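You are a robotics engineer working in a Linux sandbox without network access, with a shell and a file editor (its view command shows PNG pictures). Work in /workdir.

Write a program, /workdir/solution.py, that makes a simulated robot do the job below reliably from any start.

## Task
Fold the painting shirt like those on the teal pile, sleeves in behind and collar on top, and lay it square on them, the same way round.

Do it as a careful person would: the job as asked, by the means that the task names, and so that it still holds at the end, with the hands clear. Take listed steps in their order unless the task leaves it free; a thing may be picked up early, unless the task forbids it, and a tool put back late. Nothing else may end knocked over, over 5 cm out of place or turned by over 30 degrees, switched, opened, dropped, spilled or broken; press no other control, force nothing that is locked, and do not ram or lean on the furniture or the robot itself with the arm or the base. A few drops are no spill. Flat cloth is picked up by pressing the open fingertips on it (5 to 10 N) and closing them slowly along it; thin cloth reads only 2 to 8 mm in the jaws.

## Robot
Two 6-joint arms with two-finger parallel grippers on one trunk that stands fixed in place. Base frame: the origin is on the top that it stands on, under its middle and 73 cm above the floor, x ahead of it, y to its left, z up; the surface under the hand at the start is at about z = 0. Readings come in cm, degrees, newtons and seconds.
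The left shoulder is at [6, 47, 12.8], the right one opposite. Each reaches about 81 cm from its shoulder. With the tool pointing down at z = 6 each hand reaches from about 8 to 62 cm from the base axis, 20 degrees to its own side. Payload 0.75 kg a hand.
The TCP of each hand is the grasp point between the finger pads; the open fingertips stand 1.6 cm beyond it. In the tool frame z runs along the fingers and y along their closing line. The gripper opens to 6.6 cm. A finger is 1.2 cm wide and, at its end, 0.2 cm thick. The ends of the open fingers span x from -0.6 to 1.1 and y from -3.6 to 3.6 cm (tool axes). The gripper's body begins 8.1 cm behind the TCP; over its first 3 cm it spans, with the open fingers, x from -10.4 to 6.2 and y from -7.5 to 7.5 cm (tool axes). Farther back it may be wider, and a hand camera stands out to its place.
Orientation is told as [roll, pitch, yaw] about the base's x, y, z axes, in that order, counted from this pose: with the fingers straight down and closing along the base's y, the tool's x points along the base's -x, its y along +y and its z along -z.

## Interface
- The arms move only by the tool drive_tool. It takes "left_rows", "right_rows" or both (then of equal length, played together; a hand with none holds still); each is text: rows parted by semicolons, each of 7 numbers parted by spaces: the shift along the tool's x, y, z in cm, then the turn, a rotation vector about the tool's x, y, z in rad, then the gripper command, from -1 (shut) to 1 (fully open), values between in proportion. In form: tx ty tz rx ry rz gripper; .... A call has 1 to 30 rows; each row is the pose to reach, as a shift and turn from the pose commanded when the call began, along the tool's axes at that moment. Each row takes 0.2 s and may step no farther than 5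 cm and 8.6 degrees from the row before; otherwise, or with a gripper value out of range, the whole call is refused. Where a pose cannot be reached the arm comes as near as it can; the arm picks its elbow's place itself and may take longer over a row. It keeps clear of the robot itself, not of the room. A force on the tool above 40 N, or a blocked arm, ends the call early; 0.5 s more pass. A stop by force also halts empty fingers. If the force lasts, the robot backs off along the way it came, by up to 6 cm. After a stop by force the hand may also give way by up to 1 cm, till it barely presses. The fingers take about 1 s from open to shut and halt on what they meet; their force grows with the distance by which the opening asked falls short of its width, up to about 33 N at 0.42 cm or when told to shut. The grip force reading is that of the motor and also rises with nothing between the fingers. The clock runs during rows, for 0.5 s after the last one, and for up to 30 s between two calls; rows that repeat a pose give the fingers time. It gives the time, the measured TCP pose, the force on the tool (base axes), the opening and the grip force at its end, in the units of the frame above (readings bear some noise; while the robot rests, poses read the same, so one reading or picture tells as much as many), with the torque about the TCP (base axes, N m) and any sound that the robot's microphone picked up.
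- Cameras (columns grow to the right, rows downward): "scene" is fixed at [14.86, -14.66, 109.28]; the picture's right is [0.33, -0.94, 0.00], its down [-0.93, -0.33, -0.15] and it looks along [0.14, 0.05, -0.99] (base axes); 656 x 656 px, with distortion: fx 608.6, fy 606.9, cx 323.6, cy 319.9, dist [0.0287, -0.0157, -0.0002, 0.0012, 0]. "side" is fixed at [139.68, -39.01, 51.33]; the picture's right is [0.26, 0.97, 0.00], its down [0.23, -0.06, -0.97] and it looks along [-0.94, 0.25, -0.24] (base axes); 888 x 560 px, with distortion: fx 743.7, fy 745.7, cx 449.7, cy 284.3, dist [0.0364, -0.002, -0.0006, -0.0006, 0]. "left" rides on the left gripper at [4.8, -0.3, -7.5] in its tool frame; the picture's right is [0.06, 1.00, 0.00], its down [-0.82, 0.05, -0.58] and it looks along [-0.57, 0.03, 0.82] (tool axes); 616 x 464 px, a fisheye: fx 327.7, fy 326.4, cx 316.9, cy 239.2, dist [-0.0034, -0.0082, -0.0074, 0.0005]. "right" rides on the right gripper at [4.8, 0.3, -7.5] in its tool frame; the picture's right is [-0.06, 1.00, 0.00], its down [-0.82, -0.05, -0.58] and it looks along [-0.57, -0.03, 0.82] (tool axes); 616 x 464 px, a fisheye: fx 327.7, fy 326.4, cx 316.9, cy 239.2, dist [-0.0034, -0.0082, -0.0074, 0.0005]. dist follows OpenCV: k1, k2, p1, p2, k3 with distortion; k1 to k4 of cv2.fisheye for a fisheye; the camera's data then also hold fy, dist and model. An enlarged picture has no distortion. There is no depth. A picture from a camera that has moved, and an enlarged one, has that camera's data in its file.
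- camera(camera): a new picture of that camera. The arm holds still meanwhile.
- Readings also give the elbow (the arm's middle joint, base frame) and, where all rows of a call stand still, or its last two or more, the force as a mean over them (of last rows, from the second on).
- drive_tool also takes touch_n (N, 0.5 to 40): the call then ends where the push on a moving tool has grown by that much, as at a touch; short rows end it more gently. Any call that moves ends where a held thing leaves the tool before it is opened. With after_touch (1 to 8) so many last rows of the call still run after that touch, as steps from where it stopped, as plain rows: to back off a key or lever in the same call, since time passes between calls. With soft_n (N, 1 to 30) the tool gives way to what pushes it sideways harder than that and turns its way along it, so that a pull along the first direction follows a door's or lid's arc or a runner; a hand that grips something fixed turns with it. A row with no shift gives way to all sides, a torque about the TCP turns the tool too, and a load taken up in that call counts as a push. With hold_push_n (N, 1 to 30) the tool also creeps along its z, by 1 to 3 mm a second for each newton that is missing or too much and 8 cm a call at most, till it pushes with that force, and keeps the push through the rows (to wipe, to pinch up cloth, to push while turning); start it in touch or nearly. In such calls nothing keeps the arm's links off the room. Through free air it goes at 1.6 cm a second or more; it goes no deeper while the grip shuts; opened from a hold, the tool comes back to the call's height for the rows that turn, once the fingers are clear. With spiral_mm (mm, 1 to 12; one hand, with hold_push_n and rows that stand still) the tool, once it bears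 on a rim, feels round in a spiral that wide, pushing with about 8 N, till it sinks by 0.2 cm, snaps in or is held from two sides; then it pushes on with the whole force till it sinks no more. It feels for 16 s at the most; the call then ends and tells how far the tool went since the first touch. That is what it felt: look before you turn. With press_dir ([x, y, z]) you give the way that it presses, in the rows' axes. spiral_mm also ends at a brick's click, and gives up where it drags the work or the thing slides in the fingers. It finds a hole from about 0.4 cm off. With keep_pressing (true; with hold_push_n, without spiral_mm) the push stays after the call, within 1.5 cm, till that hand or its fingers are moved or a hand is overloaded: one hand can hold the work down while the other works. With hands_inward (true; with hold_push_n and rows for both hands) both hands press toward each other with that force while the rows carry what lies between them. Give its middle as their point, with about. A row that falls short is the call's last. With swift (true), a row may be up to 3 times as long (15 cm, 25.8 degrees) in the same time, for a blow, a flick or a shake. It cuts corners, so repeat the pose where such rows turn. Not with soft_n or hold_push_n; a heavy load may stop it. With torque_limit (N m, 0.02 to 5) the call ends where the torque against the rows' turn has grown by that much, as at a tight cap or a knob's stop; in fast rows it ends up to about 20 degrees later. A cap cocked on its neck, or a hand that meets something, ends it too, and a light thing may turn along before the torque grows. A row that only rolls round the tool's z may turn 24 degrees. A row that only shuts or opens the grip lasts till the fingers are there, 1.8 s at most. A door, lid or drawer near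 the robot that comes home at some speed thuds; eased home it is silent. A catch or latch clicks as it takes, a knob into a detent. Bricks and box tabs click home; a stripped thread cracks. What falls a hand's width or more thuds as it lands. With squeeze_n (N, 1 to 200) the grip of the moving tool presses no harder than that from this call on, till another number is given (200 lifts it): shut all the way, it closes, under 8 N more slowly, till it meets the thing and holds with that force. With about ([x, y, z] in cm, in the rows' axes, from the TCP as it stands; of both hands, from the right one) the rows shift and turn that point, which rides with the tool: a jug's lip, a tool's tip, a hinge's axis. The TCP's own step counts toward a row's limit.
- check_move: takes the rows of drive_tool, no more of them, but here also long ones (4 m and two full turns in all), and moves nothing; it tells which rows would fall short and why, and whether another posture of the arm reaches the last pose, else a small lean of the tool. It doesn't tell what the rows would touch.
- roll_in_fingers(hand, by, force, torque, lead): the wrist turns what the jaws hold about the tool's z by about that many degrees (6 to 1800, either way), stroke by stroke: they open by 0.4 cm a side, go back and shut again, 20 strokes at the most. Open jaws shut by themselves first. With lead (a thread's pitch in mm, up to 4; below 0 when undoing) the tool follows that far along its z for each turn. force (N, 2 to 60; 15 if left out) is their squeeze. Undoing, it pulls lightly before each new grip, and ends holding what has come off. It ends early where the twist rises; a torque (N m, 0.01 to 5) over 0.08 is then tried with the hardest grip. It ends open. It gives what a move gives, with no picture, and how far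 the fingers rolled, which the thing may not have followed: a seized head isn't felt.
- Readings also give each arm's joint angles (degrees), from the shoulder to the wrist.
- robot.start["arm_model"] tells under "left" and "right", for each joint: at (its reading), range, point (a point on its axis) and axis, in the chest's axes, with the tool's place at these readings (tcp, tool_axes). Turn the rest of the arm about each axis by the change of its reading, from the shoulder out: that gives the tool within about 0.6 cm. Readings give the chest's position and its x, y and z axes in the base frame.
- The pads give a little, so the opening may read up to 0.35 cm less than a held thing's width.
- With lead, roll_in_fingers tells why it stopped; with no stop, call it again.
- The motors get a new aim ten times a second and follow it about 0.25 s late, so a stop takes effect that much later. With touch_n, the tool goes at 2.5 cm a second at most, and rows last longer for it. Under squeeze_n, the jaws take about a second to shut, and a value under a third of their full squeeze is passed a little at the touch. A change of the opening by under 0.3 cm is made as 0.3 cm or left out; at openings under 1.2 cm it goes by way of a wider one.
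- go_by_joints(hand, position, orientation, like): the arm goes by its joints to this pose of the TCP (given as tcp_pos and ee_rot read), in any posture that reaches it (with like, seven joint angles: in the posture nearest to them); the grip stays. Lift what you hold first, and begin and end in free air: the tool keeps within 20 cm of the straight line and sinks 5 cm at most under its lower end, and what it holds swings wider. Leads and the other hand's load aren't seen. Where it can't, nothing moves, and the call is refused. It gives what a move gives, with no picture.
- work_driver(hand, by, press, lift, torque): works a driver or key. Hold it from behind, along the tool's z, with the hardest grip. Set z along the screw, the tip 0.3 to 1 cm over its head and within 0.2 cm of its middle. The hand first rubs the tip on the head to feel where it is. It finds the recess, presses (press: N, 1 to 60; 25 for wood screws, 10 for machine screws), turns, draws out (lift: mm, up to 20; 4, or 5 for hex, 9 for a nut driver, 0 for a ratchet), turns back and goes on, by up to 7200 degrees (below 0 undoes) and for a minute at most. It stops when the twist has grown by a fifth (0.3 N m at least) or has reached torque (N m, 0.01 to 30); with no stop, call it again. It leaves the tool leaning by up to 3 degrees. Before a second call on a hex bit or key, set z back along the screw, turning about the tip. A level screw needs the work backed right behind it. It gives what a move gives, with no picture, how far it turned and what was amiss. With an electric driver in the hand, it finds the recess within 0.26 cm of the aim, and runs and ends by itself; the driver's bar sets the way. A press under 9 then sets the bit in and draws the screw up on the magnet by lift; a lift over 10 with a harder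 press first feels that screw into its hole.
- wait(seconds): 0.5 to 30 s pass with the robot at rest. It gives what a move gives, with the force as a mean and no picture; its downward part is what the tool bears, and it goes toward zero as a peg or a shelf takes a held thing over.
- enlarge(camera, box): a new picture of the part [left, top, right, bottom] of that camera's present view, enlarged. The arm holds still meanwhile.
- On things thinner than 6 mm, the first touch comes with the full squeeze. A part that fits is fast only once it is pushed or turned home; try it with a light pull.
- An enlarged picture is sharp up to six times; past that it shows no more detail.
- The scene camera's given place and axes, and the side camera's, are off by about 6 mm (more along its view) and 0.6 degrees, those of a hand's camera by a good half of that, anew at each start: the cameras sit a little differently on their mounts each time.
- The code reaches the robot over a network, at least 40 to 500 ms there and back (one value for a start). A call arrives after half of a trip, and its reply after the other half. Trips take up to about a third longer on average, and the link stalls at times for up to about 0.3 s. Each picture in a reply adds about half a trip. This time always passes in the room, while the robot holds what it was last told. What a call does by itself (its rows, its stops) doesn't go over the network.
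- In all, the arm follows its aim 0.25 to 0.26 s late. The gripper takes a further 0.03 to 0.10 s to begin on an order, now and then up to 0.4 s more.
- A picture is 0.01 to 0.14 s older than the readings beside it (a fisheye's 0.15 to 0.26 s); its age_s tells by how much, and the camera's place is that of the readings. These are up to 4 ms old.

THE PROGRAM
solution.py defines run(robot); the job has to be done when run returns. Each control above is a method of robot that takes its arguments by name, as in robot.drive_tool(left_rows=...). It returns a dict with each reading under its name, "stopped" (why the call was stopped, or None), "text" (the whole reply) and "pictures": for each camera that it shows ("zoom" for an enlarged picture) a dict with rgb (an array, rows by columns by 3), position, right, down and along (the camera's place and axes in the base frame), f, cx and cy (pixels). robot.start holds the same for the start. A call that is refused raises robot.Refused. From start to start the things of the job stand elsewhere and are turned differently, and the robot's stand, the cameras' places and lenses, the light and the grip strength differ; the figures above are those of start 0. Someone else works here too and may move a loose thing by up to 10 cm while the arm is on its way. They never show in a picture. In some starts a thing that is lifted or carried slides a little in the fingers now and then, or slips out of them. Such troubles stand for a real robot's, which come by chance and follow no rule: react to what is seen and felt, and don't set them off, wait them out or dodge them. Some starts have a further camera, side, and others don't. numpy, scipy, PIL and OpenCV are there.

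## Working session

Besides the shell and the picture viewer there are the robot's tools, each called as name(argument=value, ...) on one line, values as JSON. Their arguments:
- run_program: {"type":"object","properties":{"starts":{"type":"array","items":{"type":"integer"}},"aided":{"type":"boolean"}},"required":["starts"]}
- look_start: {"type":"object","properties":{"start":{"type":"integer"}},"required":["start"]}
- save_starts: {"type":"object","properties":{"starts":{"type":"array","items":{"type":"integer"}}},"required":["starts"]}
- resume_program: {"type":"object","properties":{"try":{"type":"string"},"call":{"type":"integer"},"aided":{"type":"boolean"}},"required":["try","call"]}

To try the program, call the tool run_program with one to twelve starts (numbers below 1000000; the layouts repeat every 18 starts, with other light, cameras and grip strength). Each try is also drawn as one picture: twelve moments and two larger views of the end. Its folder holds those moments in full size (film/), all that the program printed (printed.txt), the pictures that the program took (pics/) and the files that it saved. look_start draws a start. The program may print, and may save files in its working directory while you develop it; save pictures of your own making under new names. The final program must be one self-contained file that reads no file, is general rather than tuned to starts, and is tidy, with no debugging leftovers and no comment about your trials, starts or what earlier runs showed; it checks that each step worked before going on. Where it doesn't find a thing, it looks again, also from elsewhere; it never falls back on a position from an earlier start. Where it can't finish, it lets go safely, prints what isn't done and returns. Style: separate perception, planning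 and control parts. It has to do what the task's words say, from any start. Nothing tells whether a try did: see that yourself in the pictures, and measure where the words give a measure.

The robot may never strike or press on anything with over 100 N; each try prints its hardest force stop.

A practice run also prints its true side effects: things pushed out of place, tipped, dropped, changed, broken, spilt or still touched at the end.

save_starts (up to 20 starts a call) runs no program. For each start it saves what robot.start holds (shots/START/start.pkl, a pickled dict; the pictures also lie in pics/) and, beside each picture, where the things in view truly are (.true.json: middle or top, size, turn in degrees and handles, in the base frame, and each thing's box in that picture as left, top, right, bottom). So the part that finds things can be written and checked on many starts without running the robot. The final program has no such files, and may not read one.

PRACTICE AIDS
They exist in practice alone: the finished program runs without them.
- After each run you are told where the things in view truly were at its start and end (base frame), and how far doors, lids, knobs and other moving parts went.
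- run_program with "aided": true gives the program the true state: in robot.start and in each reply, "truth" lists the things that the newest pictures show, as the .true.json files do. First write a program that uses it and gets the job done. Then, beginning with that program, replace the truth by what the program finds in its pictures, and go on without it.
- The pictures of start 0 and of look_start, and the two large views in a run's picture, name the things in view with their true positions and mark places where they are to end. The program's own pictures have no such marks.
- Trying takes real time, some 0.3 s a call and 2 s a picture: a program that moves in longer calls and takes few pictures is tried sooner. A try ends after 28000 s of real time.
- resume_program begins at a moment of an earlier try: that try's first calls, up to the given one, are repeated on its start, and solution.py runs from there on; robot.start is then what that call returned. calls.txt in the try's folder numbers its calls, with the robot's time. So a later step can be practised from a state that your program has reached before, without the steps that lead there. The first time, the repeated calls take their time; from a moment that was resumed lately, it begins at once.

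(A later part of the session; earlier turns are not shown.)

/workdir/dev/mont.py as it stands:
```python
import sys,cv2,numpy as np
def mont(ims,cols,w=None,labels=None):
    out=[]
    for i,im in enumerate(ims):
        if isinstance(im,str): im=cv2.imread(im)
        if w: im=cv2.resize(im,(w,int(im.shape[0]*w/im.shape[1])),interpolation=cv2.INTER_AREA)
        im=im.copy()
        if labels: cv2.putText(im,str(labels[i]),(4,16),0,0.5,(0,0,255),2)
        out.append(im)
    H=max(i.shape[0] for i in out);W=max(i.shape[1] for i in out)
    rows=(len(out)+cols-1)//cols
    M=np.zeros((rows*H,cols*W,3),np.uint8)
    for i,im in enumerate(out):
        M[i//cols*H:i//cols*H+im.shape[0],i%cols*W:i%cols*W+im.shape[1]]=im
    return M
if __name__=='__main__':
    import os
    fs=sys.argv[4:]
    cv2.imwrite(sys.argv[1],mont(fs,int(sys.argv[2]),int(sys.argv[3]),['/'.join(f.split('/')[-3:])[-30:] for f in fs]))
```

View /workdir/dev/m1.png

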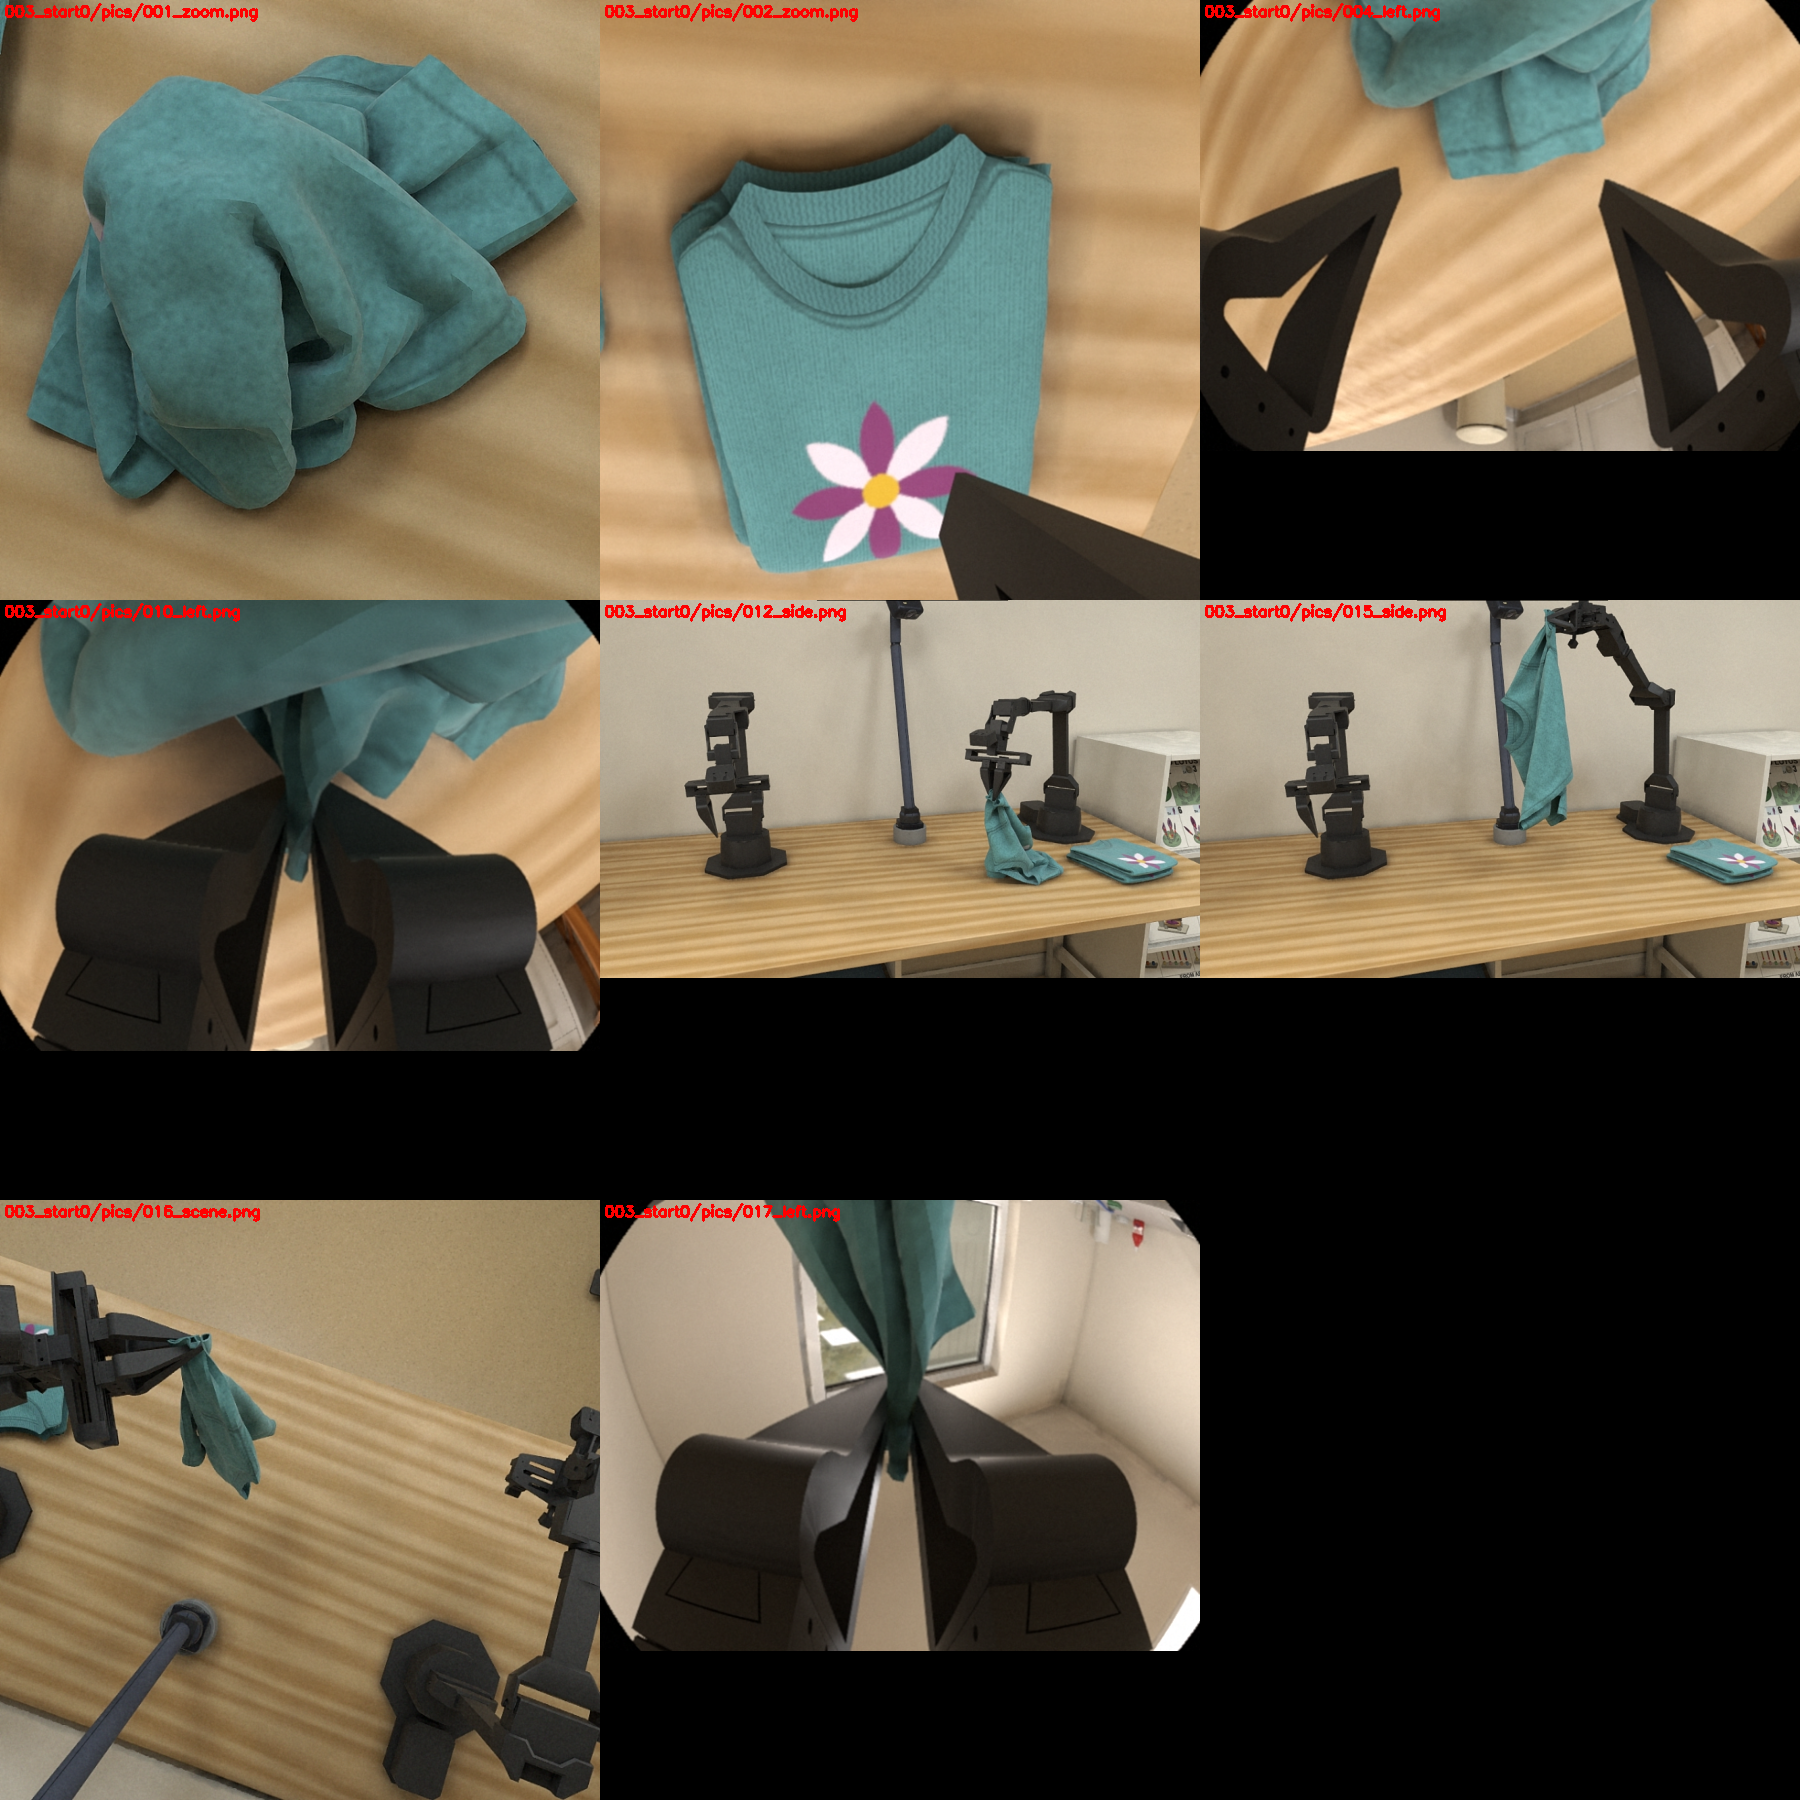

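View /workdir/runs/003_start0/film.png

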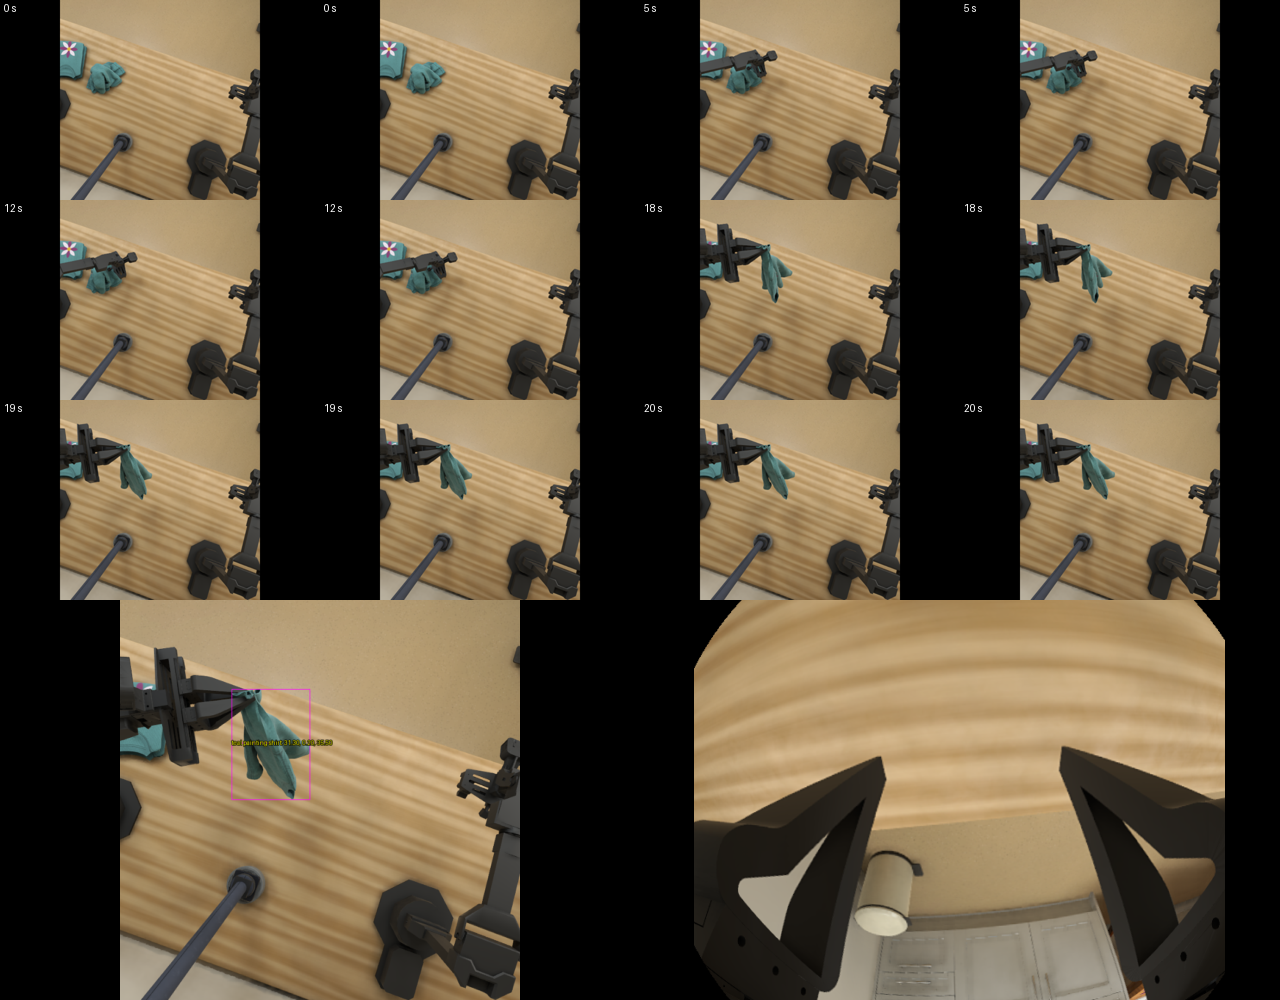

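```bash
cd /workdir && cat > dev/base0.py <<'E'
import time, numpy as np, cv2
from scipy.spatial.transform import Rotation as Rot
R0=np.diag([-1.,1,-1])
def ori(rpy): return Rot.from_euler('xyz',rpy,degrees=True).as_matrix()@R0
SH={'left':np.array([6,47,12.8]),'right':np.array([6,-47,12.8])}
def azim(hand,p):
    d=np.array(p[:2])-SH[hand][:2]; return np.degrees(np.arctan2(d[1],d[0]))
def down(hand,p,yaw=None,tilt=0,tdir=None):
    a=np.radians(azim(hand,p) if tdir is None else tdir)
    if yaw is None: yaw=azim(hand,p)
    return Rot.from_rotvec(np.radians(tilt)*np.array([np.sin(a),-np.cos(a),0])).as_matrix()@ori([0,0,yaw])
class Bot:
    def __init__(s,robot):
        s.r=robot; s.last=robot.start; s.t0=time.time(); s.truth=s.last.get('truth')
        if 'time' not in s.last: s.last=robot.wait(seconds=0.5)
        s.g={h:(s.last[h+'_opening']/3.3-1 if s.last[h+'_opening']>1.5 else -1) for h in SH}
    def pose(s,h): return np.array(s.last[h+'_tcp_pos']),ori(s.last[h+'_ee_rot'])
    def log(s,tag,hs=SH):
        l=s.last
        print(tag,'t',l['time'],'real %.0f'%(time.time()-s.t0),l['stopped'] or '',*[(h[0],l[h+'_tcp_pos'],l[h+'_ee_rot'],l[h+'_contact_force'],l[h+'_opening']) for h in hs])
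    def shirt(s):
        for t in s.truth or []:
            if 'painting' in t['name']: return t
    def move(s,step=4,n=None,**kw):
        tg={h:kw.pop(h) for h in SH if h in kw}
        s.path({h:[v] for h,v in tg.items()},step=step,n=n,**kw)
    def path(s,tg,step=4,n=None,turn=8,**kw):
        K=len(next(iter(tg.values())))
        cur={h:s.pose(h) for h in tg}; seq={h:[] for h in tg}; start=dict(cur)
        for k in range(K):
            N=n or 1; d={}
            for h in tg:
                p,R=tg[h][k]; p0,Rc=cur[h]
                if R is None: R=Rc
                d[h]=(np.array(p,float)-p0,Rot.from_matrix(Rc.T@R).as_rotvec())
                N=max(N,int(np.ceil(np.linalg.norm(d[h][0])/step)),int(np.ceil(np.degrees(np.linalg.norm(d[h][1]))/turn)))
            for h in tg:
                p0,Rc=cur[h]
                for j in range(1,N+1): seq[h].append((p0+d[h][0]*j/N,Rc@Rot.from_rotvec(d[h][1]*j/N).as_matrix()))
                cur[h]=seq[h][-1]
        L=len(seq[h])
        for a in range(0,L,30):
            rows={}
            for h in tg:
                p0,Rc=start[h]
                rows[h+'_rows']=';'.join(' '.join('%.4f'%v for v in [*(Rc.T@(p-p0)),*Rot.from_matrix(Rc.T@R).as_rotvec(),s.g[h]]) for p,R in seq[h][a:a+30])
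                start[h]=seq[h][min(a+29,L-1)]
            s.last=s.r.drive_tool(**rows,**kw); s.log('move',tg)
            if s.last['stopped']: break
    def grip(s,hs,g,n=1,**kw):
        if isinstance(hs,str): hs=[hs]
        rows={h+'_rows':';'.join('0 0 0 0 0 0 %.3f'%(s.g[h]+(g-s.g[h])*k/n) for k in range(1,n+1)) for h in hs}
        for h in hs: s.g[h]=g
        s.last=s.r.drive_tool(**rows,**kw); s.log('grip',hs)
    def cam(s,c):
        r=s.r.camera(camera=c); s.truth=r.get('truth'); t=s.shirt()
        if t: print('  cam',c,t['own_corners'],t['neck'],t['lies_open'],t['top_z'],{k:v for k,v in t.items() if k not in('name','centre','corners','top_z','own_corners','lies_open','neck')})
        return r['pictures'][c]
    def zoom(s,c,box):
        r=s.r.enlarge(camera=c,box=[int(b) for b in box]); return r['pictures']['zoom']
    def pinch(s,tg,opening=6.6,z=3.0,push=6,hover=9):
        for h in tg: s.g[h]=opening/3.3-1
        s.move(**{h:([p[0],p[1],hover],R) for h,(p,R) in tg.items()})
        s.move(**{h:([p[0],p[1],z],R) for h,(p,R) in tg.items()},step=3)
        s.grip(list(tg),opening/3.3-1,4,hold_push_n=push)
        s.grip(list(tg),-1,6,hold_push_n=push)
def yawof(hand,p,d):
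    y=np.degrees(np.arctan2(d[1],d[0])); a=azim(hand,p)
    return a+(y-a+90)%180-90
E
cat dev/base0.py > solution.py; cat >> solution.py <<'E'
def run(robot):
    b=Bot(robot); b.log('start')
    p=[38.2,16.5]
    b.pinch({'left':(p,down('left',p,-45))})
    b.path({'left':[([37,14,8],None),([30,0,10],down('left',[30,0],-70,10)),([28,-15,8],down('left',[28,-15],-80,30)),([28,-17,2.5],None)]})
    b.grip('left',1)
    b.path({'left':[([28,-12,15],None),([35,35,25],down('left',[35,35]))]})
    b.cam('scene');b.cam('side')
    t=b.shirt(); c=np.array(t['centre'][:2]); tg={}
    for h,k in(('right',2),('left',3)):
        q=np.array(t['own_corners'][k][:2]); d=(c-q)/np.linalg.norm(c-q); q=q+2.5*d
        tg[h]=(q,down(h,q,yawof(h,q,d)))
    b.pinch(tg,hover=14)
    L,R=[38,15,25],[38,-15,25]
    b.move(left=(L,down('left',L,-80,20)),right=(R,down('right',R,80,20)))
    L,R=[38,20,48],[38,-20,48]
    b.move(left=(L,down('left',L,-90,45,-90)),right=(R,down('right',R,90,45,90)))
    b.cam('side');b.cam('scene')
    P=[(45,45),(42,34),(33,24),(20,10),(12,3)]
    b.path({h:[([x,s*21,z],down(h,[x,s*21],-90*s,z*0.8,-90*s)) for x,z in P] for h,s in(('left',1),('right',-1))})
    b.cam('side')
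    b.grip(['left','right'],0.5)
    b.path({h:[([12,s*25,15],None),([30,s*45,25],down(h,[30,s*45]))] for h,s in(('left',1),('right',-1))})
    b.cam('scene');b.cam('side');b.zoom('scene',[90,130,440,480])
E
```

```text
(no output)
```

run_program(starts=[0], aided=true)

```text
start 0: the program ran to its end; ended at 51 s after 24 calls; force stops 0; side effects: none; picture: runs/004_start0/film.png
truly, at the start (base frame, cm): teal painting shirt middle [31.2, 23.9, 3.2], its own corners (two of the hem, then the upper outer ends) [[23.6, 21.7, 0.1], [30.5, 24.1, 0.1], [38.2, 15.3, 0.1], [24.2, 30.2, 0.1]], the middle of its top edge [39.9, 23.5, 0.5], 20% lying open; folded teal shirt middle [34.0, 47.7, 3.1], turned 104.0 degrees; folded teal shirt middle [33.0, 46.5, 1.0], turned 101.0 degrees
truly, at the end (base frame, cm): teal painting shirt middle [41.6, -7.7, 1.6], its own corners (two of the hem, then the upper outer ends) [[33.3, -2.2, 0.2], [33.6, -19.8, 0.3], [56.6, -22.6, 0.6], [42.6, 16.7, 0.1]], the middle of its top edge [48.9, -7.8, 0.2], 38% lying open; folded teal shirt middle [34.0, 47.7, 3.1], turned 104.0 degrees; folded teal shirt middle [33.0, 46.5, 1.0], turned 101.0 degrees
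2.91], [6.5, -29.7, -81.8], [1.3, -3.7, 3.8], 6.6)
move t 17.5 real 43  ('l', [35.16, 34.75, 23.6], [-1.0, 1.4, -22.9], [0.6, 0.0, -4.9], 6.6)
  cam scene [[21.9, 17.1, 0.2], [28.9, 7.4, 0.1], [26.7, -17.4, 1.4], [31.6, 27.3, 0.3]] [39.6, 2.7, 0.2] 0.41 6.3 {}
  cam side [[21.9, 17.1, 0.2], [28.9, 7.4, 0.1], [26.7, -17.4, 1.4], [31.6, 27.3, 0.3]] [39.6, 2.7, 0.2] 0.41 6.3 {}
move t 21.4 real 47  ('l', [31.49, 25.2, 15.4], [1.5, -0.2, -96.1], [0.7, 0.0, 3.5], 6.6) ('r', [26.93, -15.46, 14.02], [-0.4, 0.8, 84.0], [-3.8, -6.4, -1.5], 6.6)
move t 23.3 real 48  ('l', [31.35, 24.72, 3.13], [0.4, -0.2, -97.4], [0.0, 0.4, 4.1], 6.6) ('r', [27.27, -14.39, 3.47], [-0.6, -0.6, 84.8], [1.5, 1.1, 3.8], 6.6)
grip t 24.9 real 54  ('r', [27.27, -14.27, 2.26], [-0.4, -0.7, 84.6], [0.2, 2.1, 3.0], 6.6) ('l', [31.38, 24.65, 2.07], [0.2, -0.1, -97.4], [1.0, -0.7, 4.3], 6.6)
grip t 33.8 real 84  ('r', [27.38, -14.2, 1.64], [-0.6, -1.2, 84.7], [1.0, -0.4, 9.2], 0.62) ('l', [31.39, 24.6, 1.91], [0.2, -0.1, -97.4], [-2.7, 0.4, 7.9], 0.34)
move t 36.0 real 93  ('l', [37.89, 15.28, 24.18], [11.5, -15.5, -81.9], [-5.0, 5.5, -4.7], 0.32) ('r', [37.94, -14.77, 22.5], [-10.0, -13.8, 81.4], [0.1, -0.2, -3.6], 0.6)
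move t 39.0 real 104  ('l', [37.92, 19.97, 48.35], [0.1, -45.5, -89.6], [-5.7, 0.8, -6.2], 0.32) ('r', [37.3, -20.95, 49.85], [-2.3, -46.7, 91.5], [0.7, 1.5, 2.5], 0.52)
  cam side [[35.6, 4.8, 17.9], [34.9, -19.3, 26.8], [37.2, -23.5, 47.3], [38.5, 20.9, 46.3]] [41.9, -3.4, 41.0] 0.2 51.9 {}
  cam scene [[35.6, 4.9, 17.8], [33.8, -19.0, 26.7], [37.2, -23.5, 47.3], [38.5, 20.9, 46.3]] [41.9, -3.4, 41.0] 0.21 51.9 {}
move t 41.1 real 113  ('l', [39.1, 19.95, 47.14], [-1.0, -44.1, -89.3], [5.0, -3.5, 5.1], 0.32) ('r', [38.11, -21.03, 48.97], [-1.8, -45.3, 91.0], [-4.9, -1.1, -5.0], 0.52)
  cam side [[37.2, 4.4, 16.7], [35.2, -19.5, 25.9], [37.9, -23.6, 46.6], [39.7, 20.9, 45.1]] [42.8, -3.6, 40.0] 0.2 51.1 {}
grip t 44.0 real 125  ('l', [39.33, 19.8, 46.74], [-2.0, -44.0, -88.6], [6.9, -2.8, 6.7], 4.92) ('r', [38.91, -20.8, 48.01], [0.1, -44.8, 89.7], [3.8, 1.5, 1.4], 4.96)
move t 49.7 real 129  ('l', [29.64, 44.96, 25.32], [-0.9, -1.9, -5.1], [-4.6, -0.1, -4.6], 4.92) ('r', [29.42, -44.96, 25.38], [0.8, -1.7, 5.5], [-4.7, -0.7, -5.3], 4.96)
  cam scene [[33.3, -2.2, 0.2], [33.6, -19.8, 0.3], [56.6, -22.6, 0.6], [42.6, 16.7, 0.1]] [48.9, -7.8, 0.2] 0.38 6.0 {}
  cam side [[33.3, -2.2, 0.2], [33.6, -19.8, 0.3], [56.6, -22.6, 0.6], [42.6, 16.7, 0.1]] [48.9, -7.8, 0.2] 0.38 6.0 {}
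```

```bash
cd /workdir; r=$(ls -d runs/* | tail -1); python3 dev/mont.py dev/m1.png 3 560 $(ls $r/pics/*.png | grep -v 000_)
```

```text
(no output)
```

View /workdir/dev/m1.png

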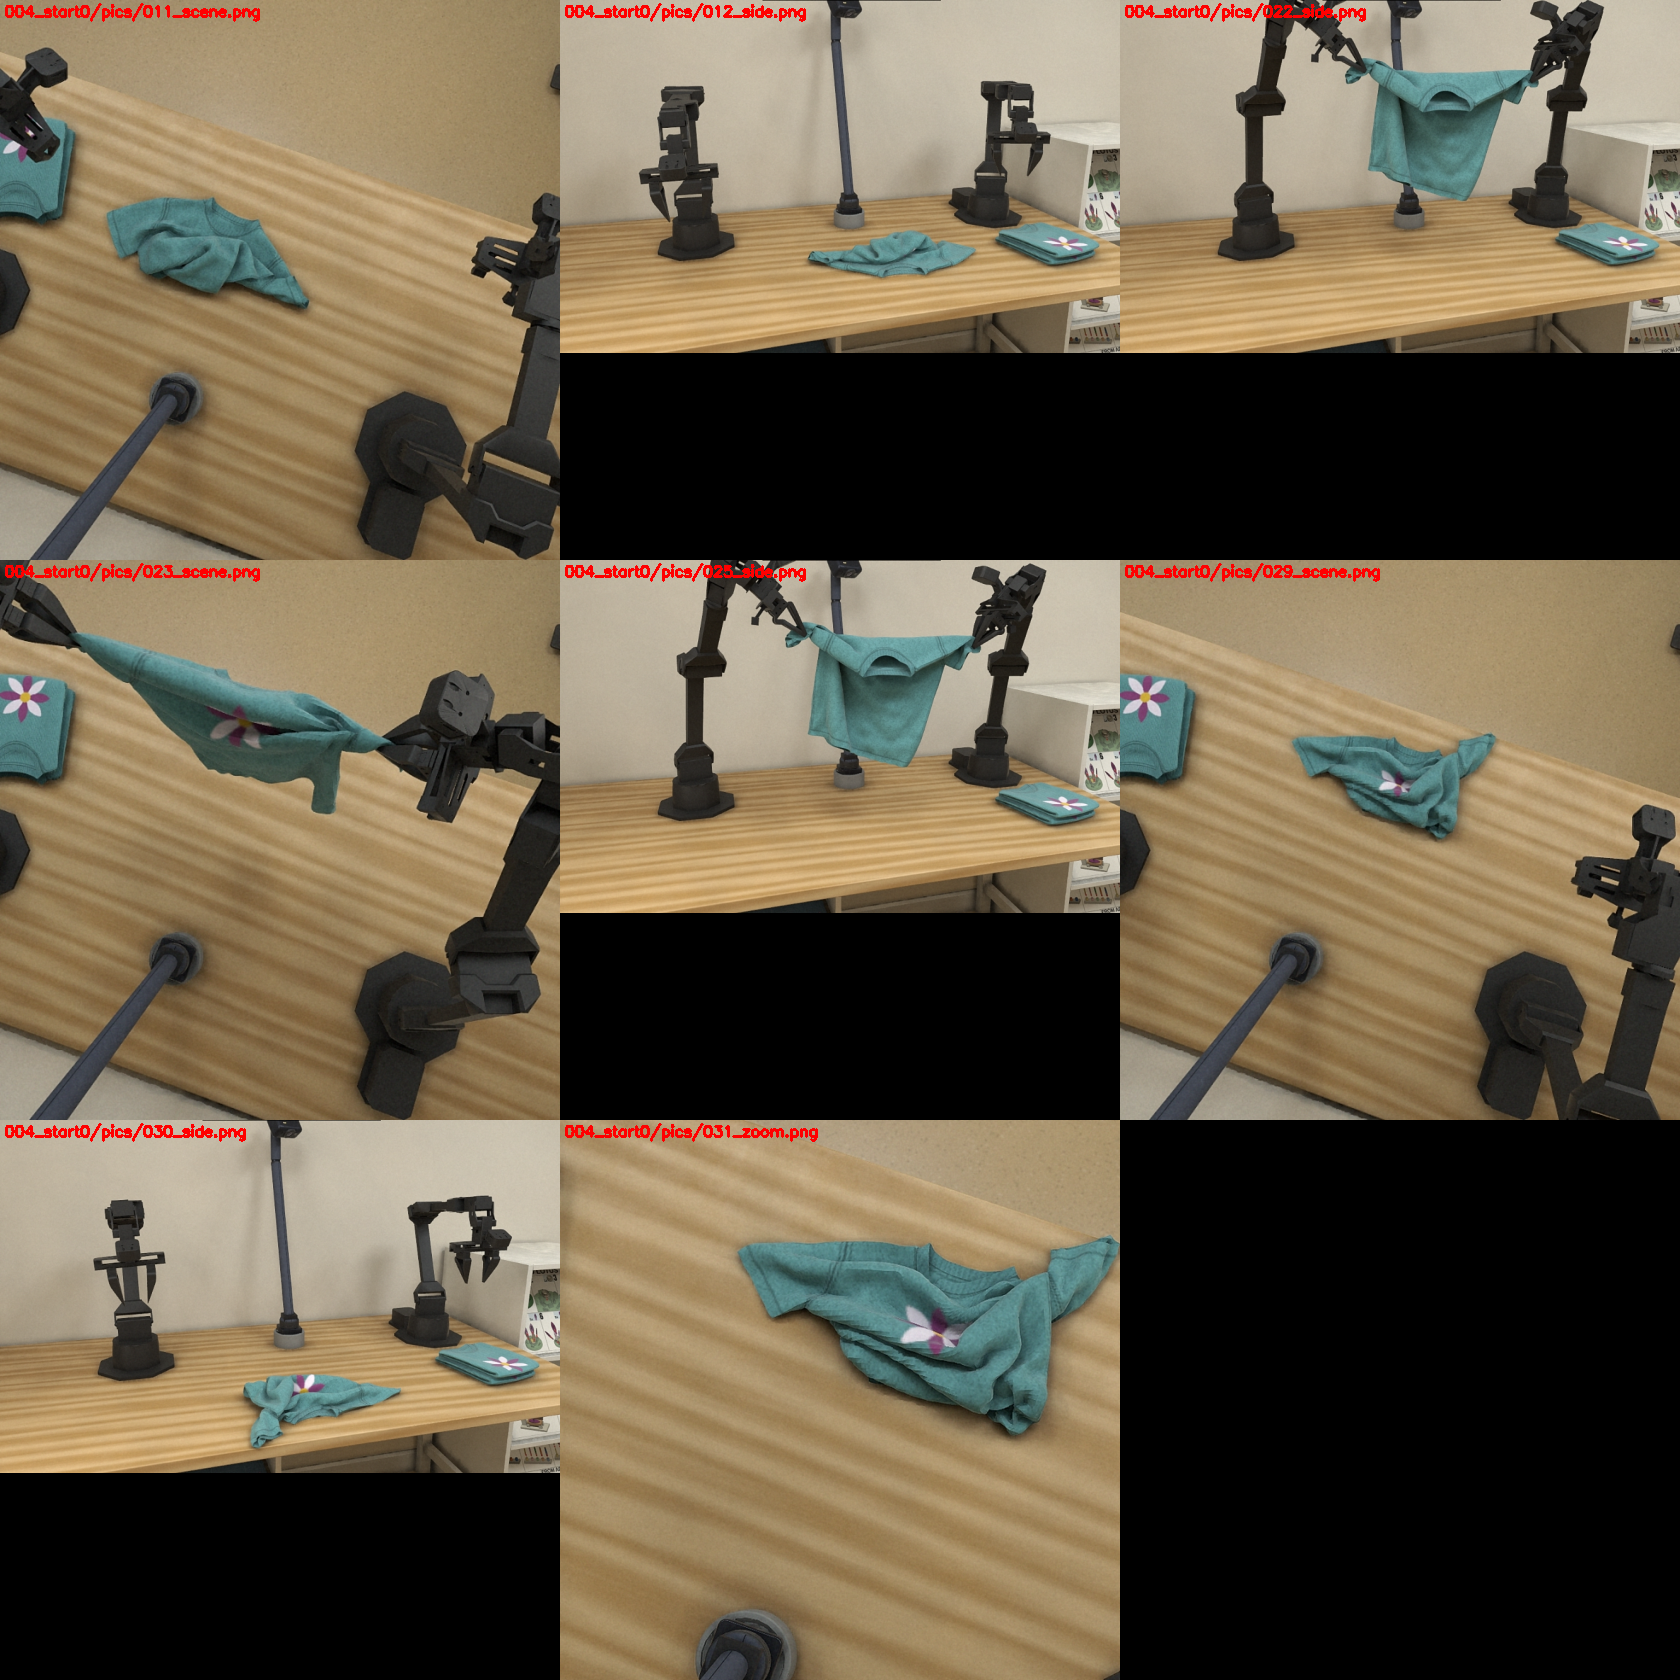

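```bash
cd /workdir; r=$(ls -d runs/* | tail -1); cat $r/printed.txt | cut -c1-330 | sed -n '1,9p;19,24p'; cat $r/calls.txt
```

```text
start t 0.0 real 0  ('l', [25.63, 37.66, 34.15], [0.2, 0.3, 0.0], [0.7, -0.4, 0.1], 6.6) ('r', [39.58, -47.03, 20.46], [-0.2, 0.6, 0.2], [0.6, 0.4, 0.1], 6.6)
move t 2.7 real 2  ('l', [38.12, 16.85, 8.96], [0.2, 0.2, -44.7], [-5.3, 6.1, -0.2], 6.6)
move t 4.0 real 3  ('l', [38.59, 16.17, 3.48], [0.0, -0.5, -45.0], [0.9, -0.6, 3.2], 6.6)
grip t 5.5 real 9  ('l', [38.55, 16.17, 2.18], [0.0, -0.5, -45.2], [0.9, -0.2, 2.3], 6.6)
grip t 8.4 real 19 stopped in row 4 (left hand): the held thing left the tool; the commanded pose is now the measured one ('l', [38.62, 16.2, 1.82], [0.3, -0.5, -45.5], [-3.7, 3.9, 1.6], 2.06)
move t 11.7 real 31  ('l', [28.23, -16.68, 2.74], [6.3, -28.9, -81.7], [-4.5, 13.4, 1.4], 0.44)
grip t 13.3 real 37  ('l', [28.32, -17.0, 2.91], [6.5, -29.7, -81.8], [1.3, -3.7, 3.8], 6.6)
move t 17.5 real 43  ('l', [35.16, 34.75, 23.6], [-1.0, 1.4, -22.9], [0.6, 0.0, -4.9], 6.6)
  cam scene [[21.9, 17.1, 0.2], [28.9, 7.4, 0.1], [26.7, -17.4, 1.4], [31.6, 27.3, 0.3]] [39.6, 2.7, 0.2] 0.41 6.3 {}
move t 41.1 real 113  ('l', [39.1, 19.95, 47.14], [-1.0, -44.1, -89.3], [5.0, -3.5, 5.1], 0.32) ('r', [38.11, -21.03, 48.97], [-1.8, -45.3, 91.0], [-4.9, -1.1, -5.0], 0.52)
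  cam side [[37.2, 4.4, 16.7], [35.2, -19.5, 25.9], [37.9, -23.6, 46.6], [39.7, 20.9, 45.1]] [42.8, -3.6, 40.0] 0.2 51.1 {}
grip t 44.0 real 125  ('l', [39.33, 19.8, 46.74], [-2.0, -44.0, -88.6], [6.9, -2.8, 6.7], 4.92) ('r', [38.91, -20.8, 48.01], [0.1, -44.8, 89.7], [3.8, 1.5, 1.4], 4.96)
move t 49.7 real 129  ('l', [29.64, 44.96, 25.32], [-0.9, -1.9, -5.1], [-4.6, -0.1, -4.6], 4.92) ('r', [29.42, -44.96, 25.38], [0.8, -1.7, 5.5], [-4.7, -0.7, -5.3], 4.96)
  cam scene [[33.3, -2.2, 0.2], [33.6, -19.8, 0.3], [56.6, -22.6, 0.6], [42.6, 16.7, 0.1]] [48.9, -7.8, 0.2] 0.38 6.0 {}
  cam side [[33.3, -2.2, 0.2], [33.6, -19.8, 0.3], [56.6, -22.6, 0.6], [42.6, 16.7, 0.1]] [48.9, -7.8, 0.2] 0.38 6.0 {}
1 2.7 s drive_tool
2 4.0 s drive_tool
3 5.5 s drive_tool
4 8.4 s drive_tool
5 11.7 s drive_tool
6 13.3 s drive_tool
7 17.5 s drive_tool
8 17.8 s camera
9 18.3 s camera
10 21.4 s drive_tool
11 23.3 s drive_tool
12 24.9 s drive_tool
13 33.8 s drive_tool
14 36.0 s drive_tool
15 39.0 s drive_tool
16 39.4 s camera
17 39.8 s camera
18 41.1 s drive_tool
19 41.4 s camera
20 44.0 s drive_tool
21 49.7 s drive_tool
22 50.0 s camera
23 50.5 s camera
24 50.9 s enlarge
```

```bash
cd /workdir && cat >> dev/base0.py <<'E'
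def ik(hand,p,R):
    w=np.array(p,float)-20.0*R[:,2]-SH[hand]; r=np.hypot(w[0],w[1]); d=np.hypot(r,w[2])
    if d>60.3: return None
    az=np.arctan2(w[1],w[0]); a=np.arctan2(r,w[2])
    up=a-np.arccos((d*d+30.6**2-900)/(2*d*30.6)); fo=a+np.arccos((d*d-30.6**2+900)/(2*d*30))
    F=Rot.from_euler('ZY',[az,fo]).as_matrix(); z=F.T@R[:,2]
    return d,np.degrees([az,up-0.197,fo-up+0.197,np.arctan2(z[1],z[0]),np.arccos(z[2])])
def air(hand,p,yaw,tilt=0):
    for t in range(int(tilt),125,2):
        R=down(hand,p,yaw,t); k=ik(hand,p,R)
        if k and k[0]<56+t/30: return (p,R)
    raise Exception('unreachable %s %s'%(hand,p))
LR=(('left',1),('right',-1))
def park(b,z=15):
    b.path({h:[air(h,list(b.pose(h)[0][:2])+[max(z,b.pose(h)[0][2])],Rot.from_matrix(b.pose(h)[1]@R0).as_euler('zyx',degrees=True)[0]),air(h,[32,s*45,25],0)] for h,s in LR})
E
cat dev/base0.py > solution.py; cat >> solution.py <<'E'
def run(robot):
    b=Bot(robot); b.log('start')
    P=[(46,42),(48,36),(44,30),(34,22),(22,11),(12,3.5)]
    b.path({h:[air(h,[x,s*21,z],-90*s) for x,z in P] for h,s in LR},step=3)
    b.cam('side')
    b.grip(['left','right'],0.5)
    park(b)
    b.cam('scene');b.cam('side');b.zoom('scene',[90,130,440,480])
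E
cat > dev/show.sh <<'E'
#!/bin/bash
# show.sh [cols] [width] [regex]  -> montage of last run's pictures
cd /workdir; r=${R:-$(ls -d runs/* | tail -1)}; python3 dev/mont.py dev/m1.png ${1:-3} ${2:-520} $(ls $r/pics/*.png | grep -v 000_ | grep -E "${3:-.}"); echo $r; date
E
chmod +x dev/show.sh
```

```text
(no output)
```

resume_program(try="004_start0", call=17, aided=true)

```text
start 0: the program ran to its end; ended at 54 s after 7 calls; force stops 0; side effects: none; picture: runs/005_start0/film.png
truly, at the start (base frame, cm): teal painting shirt middle [31.2, 23.9, 3.2], its own corners (two of the hem, then the upper outer ends) [[23.6, 21.7, 0.1], [30.5, 24.1, 0.1], [38.2, 15.3, 0.1], [24.2, 30.2, 0.1]], the middle of its top edge [39.9, 23.5, 0.5], 20% lying open; folded teal shirt middle [34.0, 47.7, 3.1], turned 104.0 degrees; folded teal shirt middle [33.0, 46.5, 1.0], turned 101.0 degrees
truly, at the end (base frame, cm): teal painting shirt middle [19.8, -2.8, 0.9], its own corners (two of the hem, then the upper outer ends) [[42.4, 7.1, 0.2], [32.2, -21.1, 1.2], [10.5, -24.1, 0.7], [12.6, 22.5, 1.7]], the middle of its top edge [21.1, -2.0, 1.0], 64% lying open; folded teal shirt middle [34.0, 47.7, 3.1], turned 104.0 degrees; folded teal shirt middle [33.0, 46.5, 1.0], turned 101.0 degrees
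start t 39.8 real 0  ('l', [37.91, 19.97, 48.34], [0.1, -45.5, -89.6], [-4.9, 1.2, -6.3], 0.32) ('r', [37.36, -20.92, 49.74], [-2.0, -46.6, 91.3], [1.5, 1.7, 2.2], 0.52)
move t 46.2 real 26  ('l', [12.44, 21.08, 3.81], [0.4, -0.2, -90.1], [0.6, -1.1, 3.2], 0.32) ('r', [12.53, -20.84, 3.86], [-0.7, -0.3, 89.9], [-0.3, 1.0, 3.2], 0.5)
  cam side [[42.5, 7.0, 0.2], [32.2, -21.1, 1.2], [11.8, -24.1, 3.7], [13.2, 23.2, 3.3]] [21.1, -1.9, 0.9] 0.61 5.4 {}
grip t 48.2 real 35  ('l', [12.35, 21.13, 3.67], [0.4, -0.1, -90.1], [0.1, 0.6, 2.9], 4.92) ('r', [12.42, -20.94, 3.73], [-0.7, -0.1, 90.0], [-0.6, 0.4, 4.1], 4.92)
move t 52.2 real 42  ('l', [31.84, 44.78, 24.63], [-0.1, 0.4, -0.5], [-5.5, -0.1, -4.4], 4.92) ('r', [31.69, -45.08, 24.44], [0.3, 0.5, 0.2], [-6.2, 0.1, -5.0], 4.92)
  cam scene [[42.4, 7.1, 0.2], [32.2, -21.1, 1.2], [10.5, -24.1, 0.7], [12.6, 22.5, 1.7]] [21.1, -2.0, 1.0] 0.64 4.0 {}
  cam side [[42.4, 7.1, 0.2], [32.2, -21.1, 1.2], [10.5, -24.1, 0.7], [12.6, 22.5, 1.7]] [21.1, -2.0, 1.0] 0.64 4.0 {}
```

```bash
/workdir/dev/show.sh 2 640
```

```text
runs/005_start0
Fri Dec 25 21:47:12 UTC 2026
```

View /workdir/dev/m1.png

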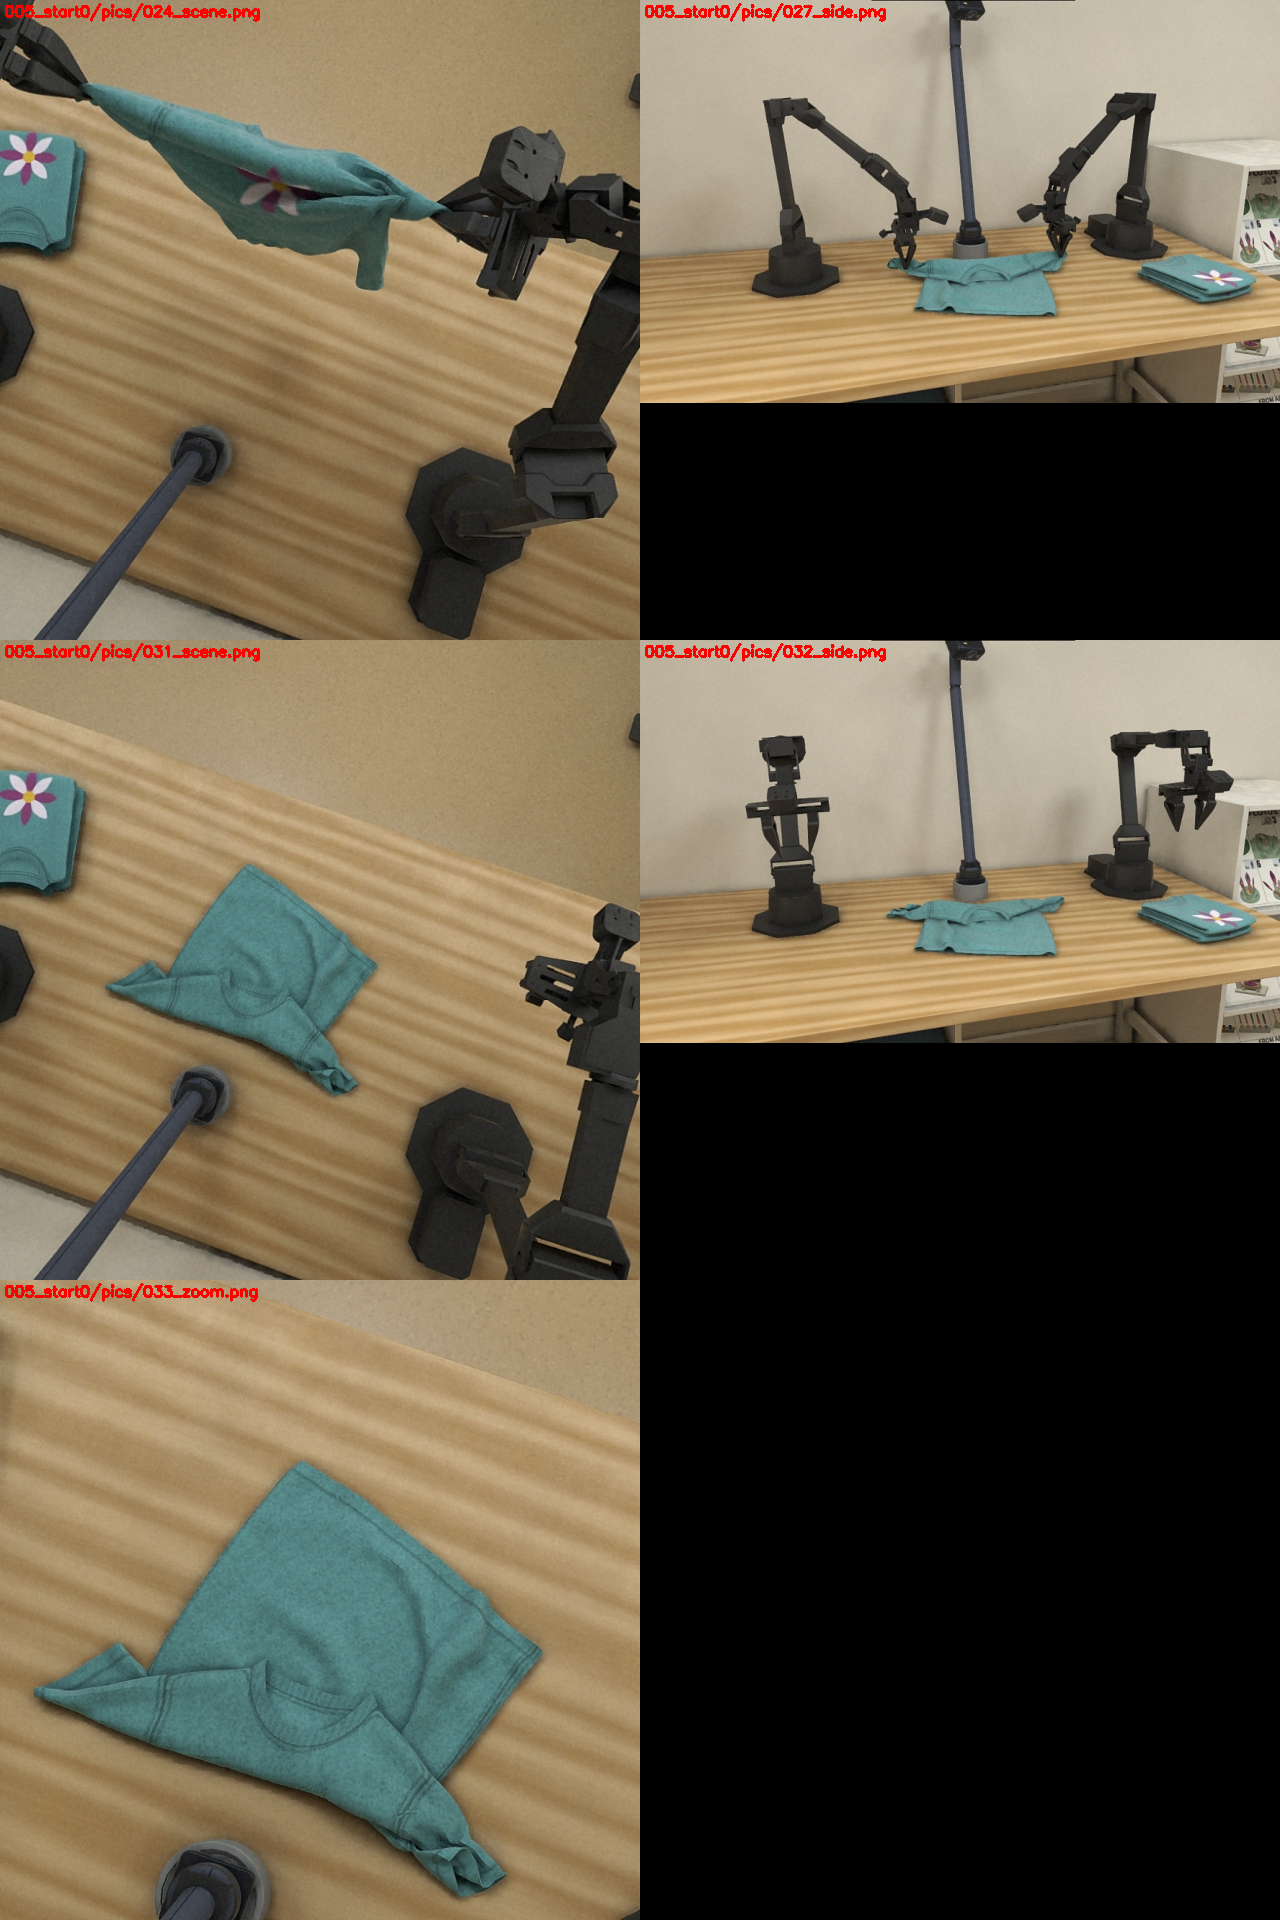

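```bash
cd /workdir && python3 - <<'E'
s=open('dev/base0.py').read()
s=s.replace("        s.grip(list(tg),-1,6,hold_push_n=push)\n","        s.grip(list(tg),-1,6,hold_push_n=push)\n        if s.last['stopped']: s.grip(list(tg),-1,2)\n")
open('dev/base0.py','w').write(s)
E
cat dev/base0.py > solution.py; cat >> solution.py <<'E'
def run(robot):
    b=Bot(robot); b.log('start'); b.cam('scene')
    t=b.shirt(); oc=np.array(t['own_corners'])[:,:2]
    u=(oc[0]-oc[1]); u/=np.linalg.norm(u); v=np.array([-u[1],u[0]]); 
    if v@(np.array(t['neck'][:2])-oc[0])<0: v=-v
    tg={}
    for h,q in (('left',oc[0]-2.5*u+2*v),('right',oc[1]+2.5*u+2*v)):
        tg[h]=(q,down(h,q,yawof(h,q,v),0))
    b.pinch(tg,opening=3.5)
    b.cam('left')
    P=[(30,20),(22,40),(16,52)]
    b.path({h:[air(h,[x,s*12.8,z],-90*s) for x,z in P] for h,s in LR},step=3)
    b.cam('side')
    P=[(12,44),(14,39),(24,31),(34,21),(44,10),(50,3.5)]
    b.path({h:[air(h,[x,s*12.8,z],-90*s) for x,z in P] for h,s in LR},step=3)
    b.cam('side')
    b.grip(['left','right'],0.)
    park(b)
    b.cam('scene');b.cam('side');b.zoom('scene',[90,110,460,480])
E
```

```text
(no output)
```

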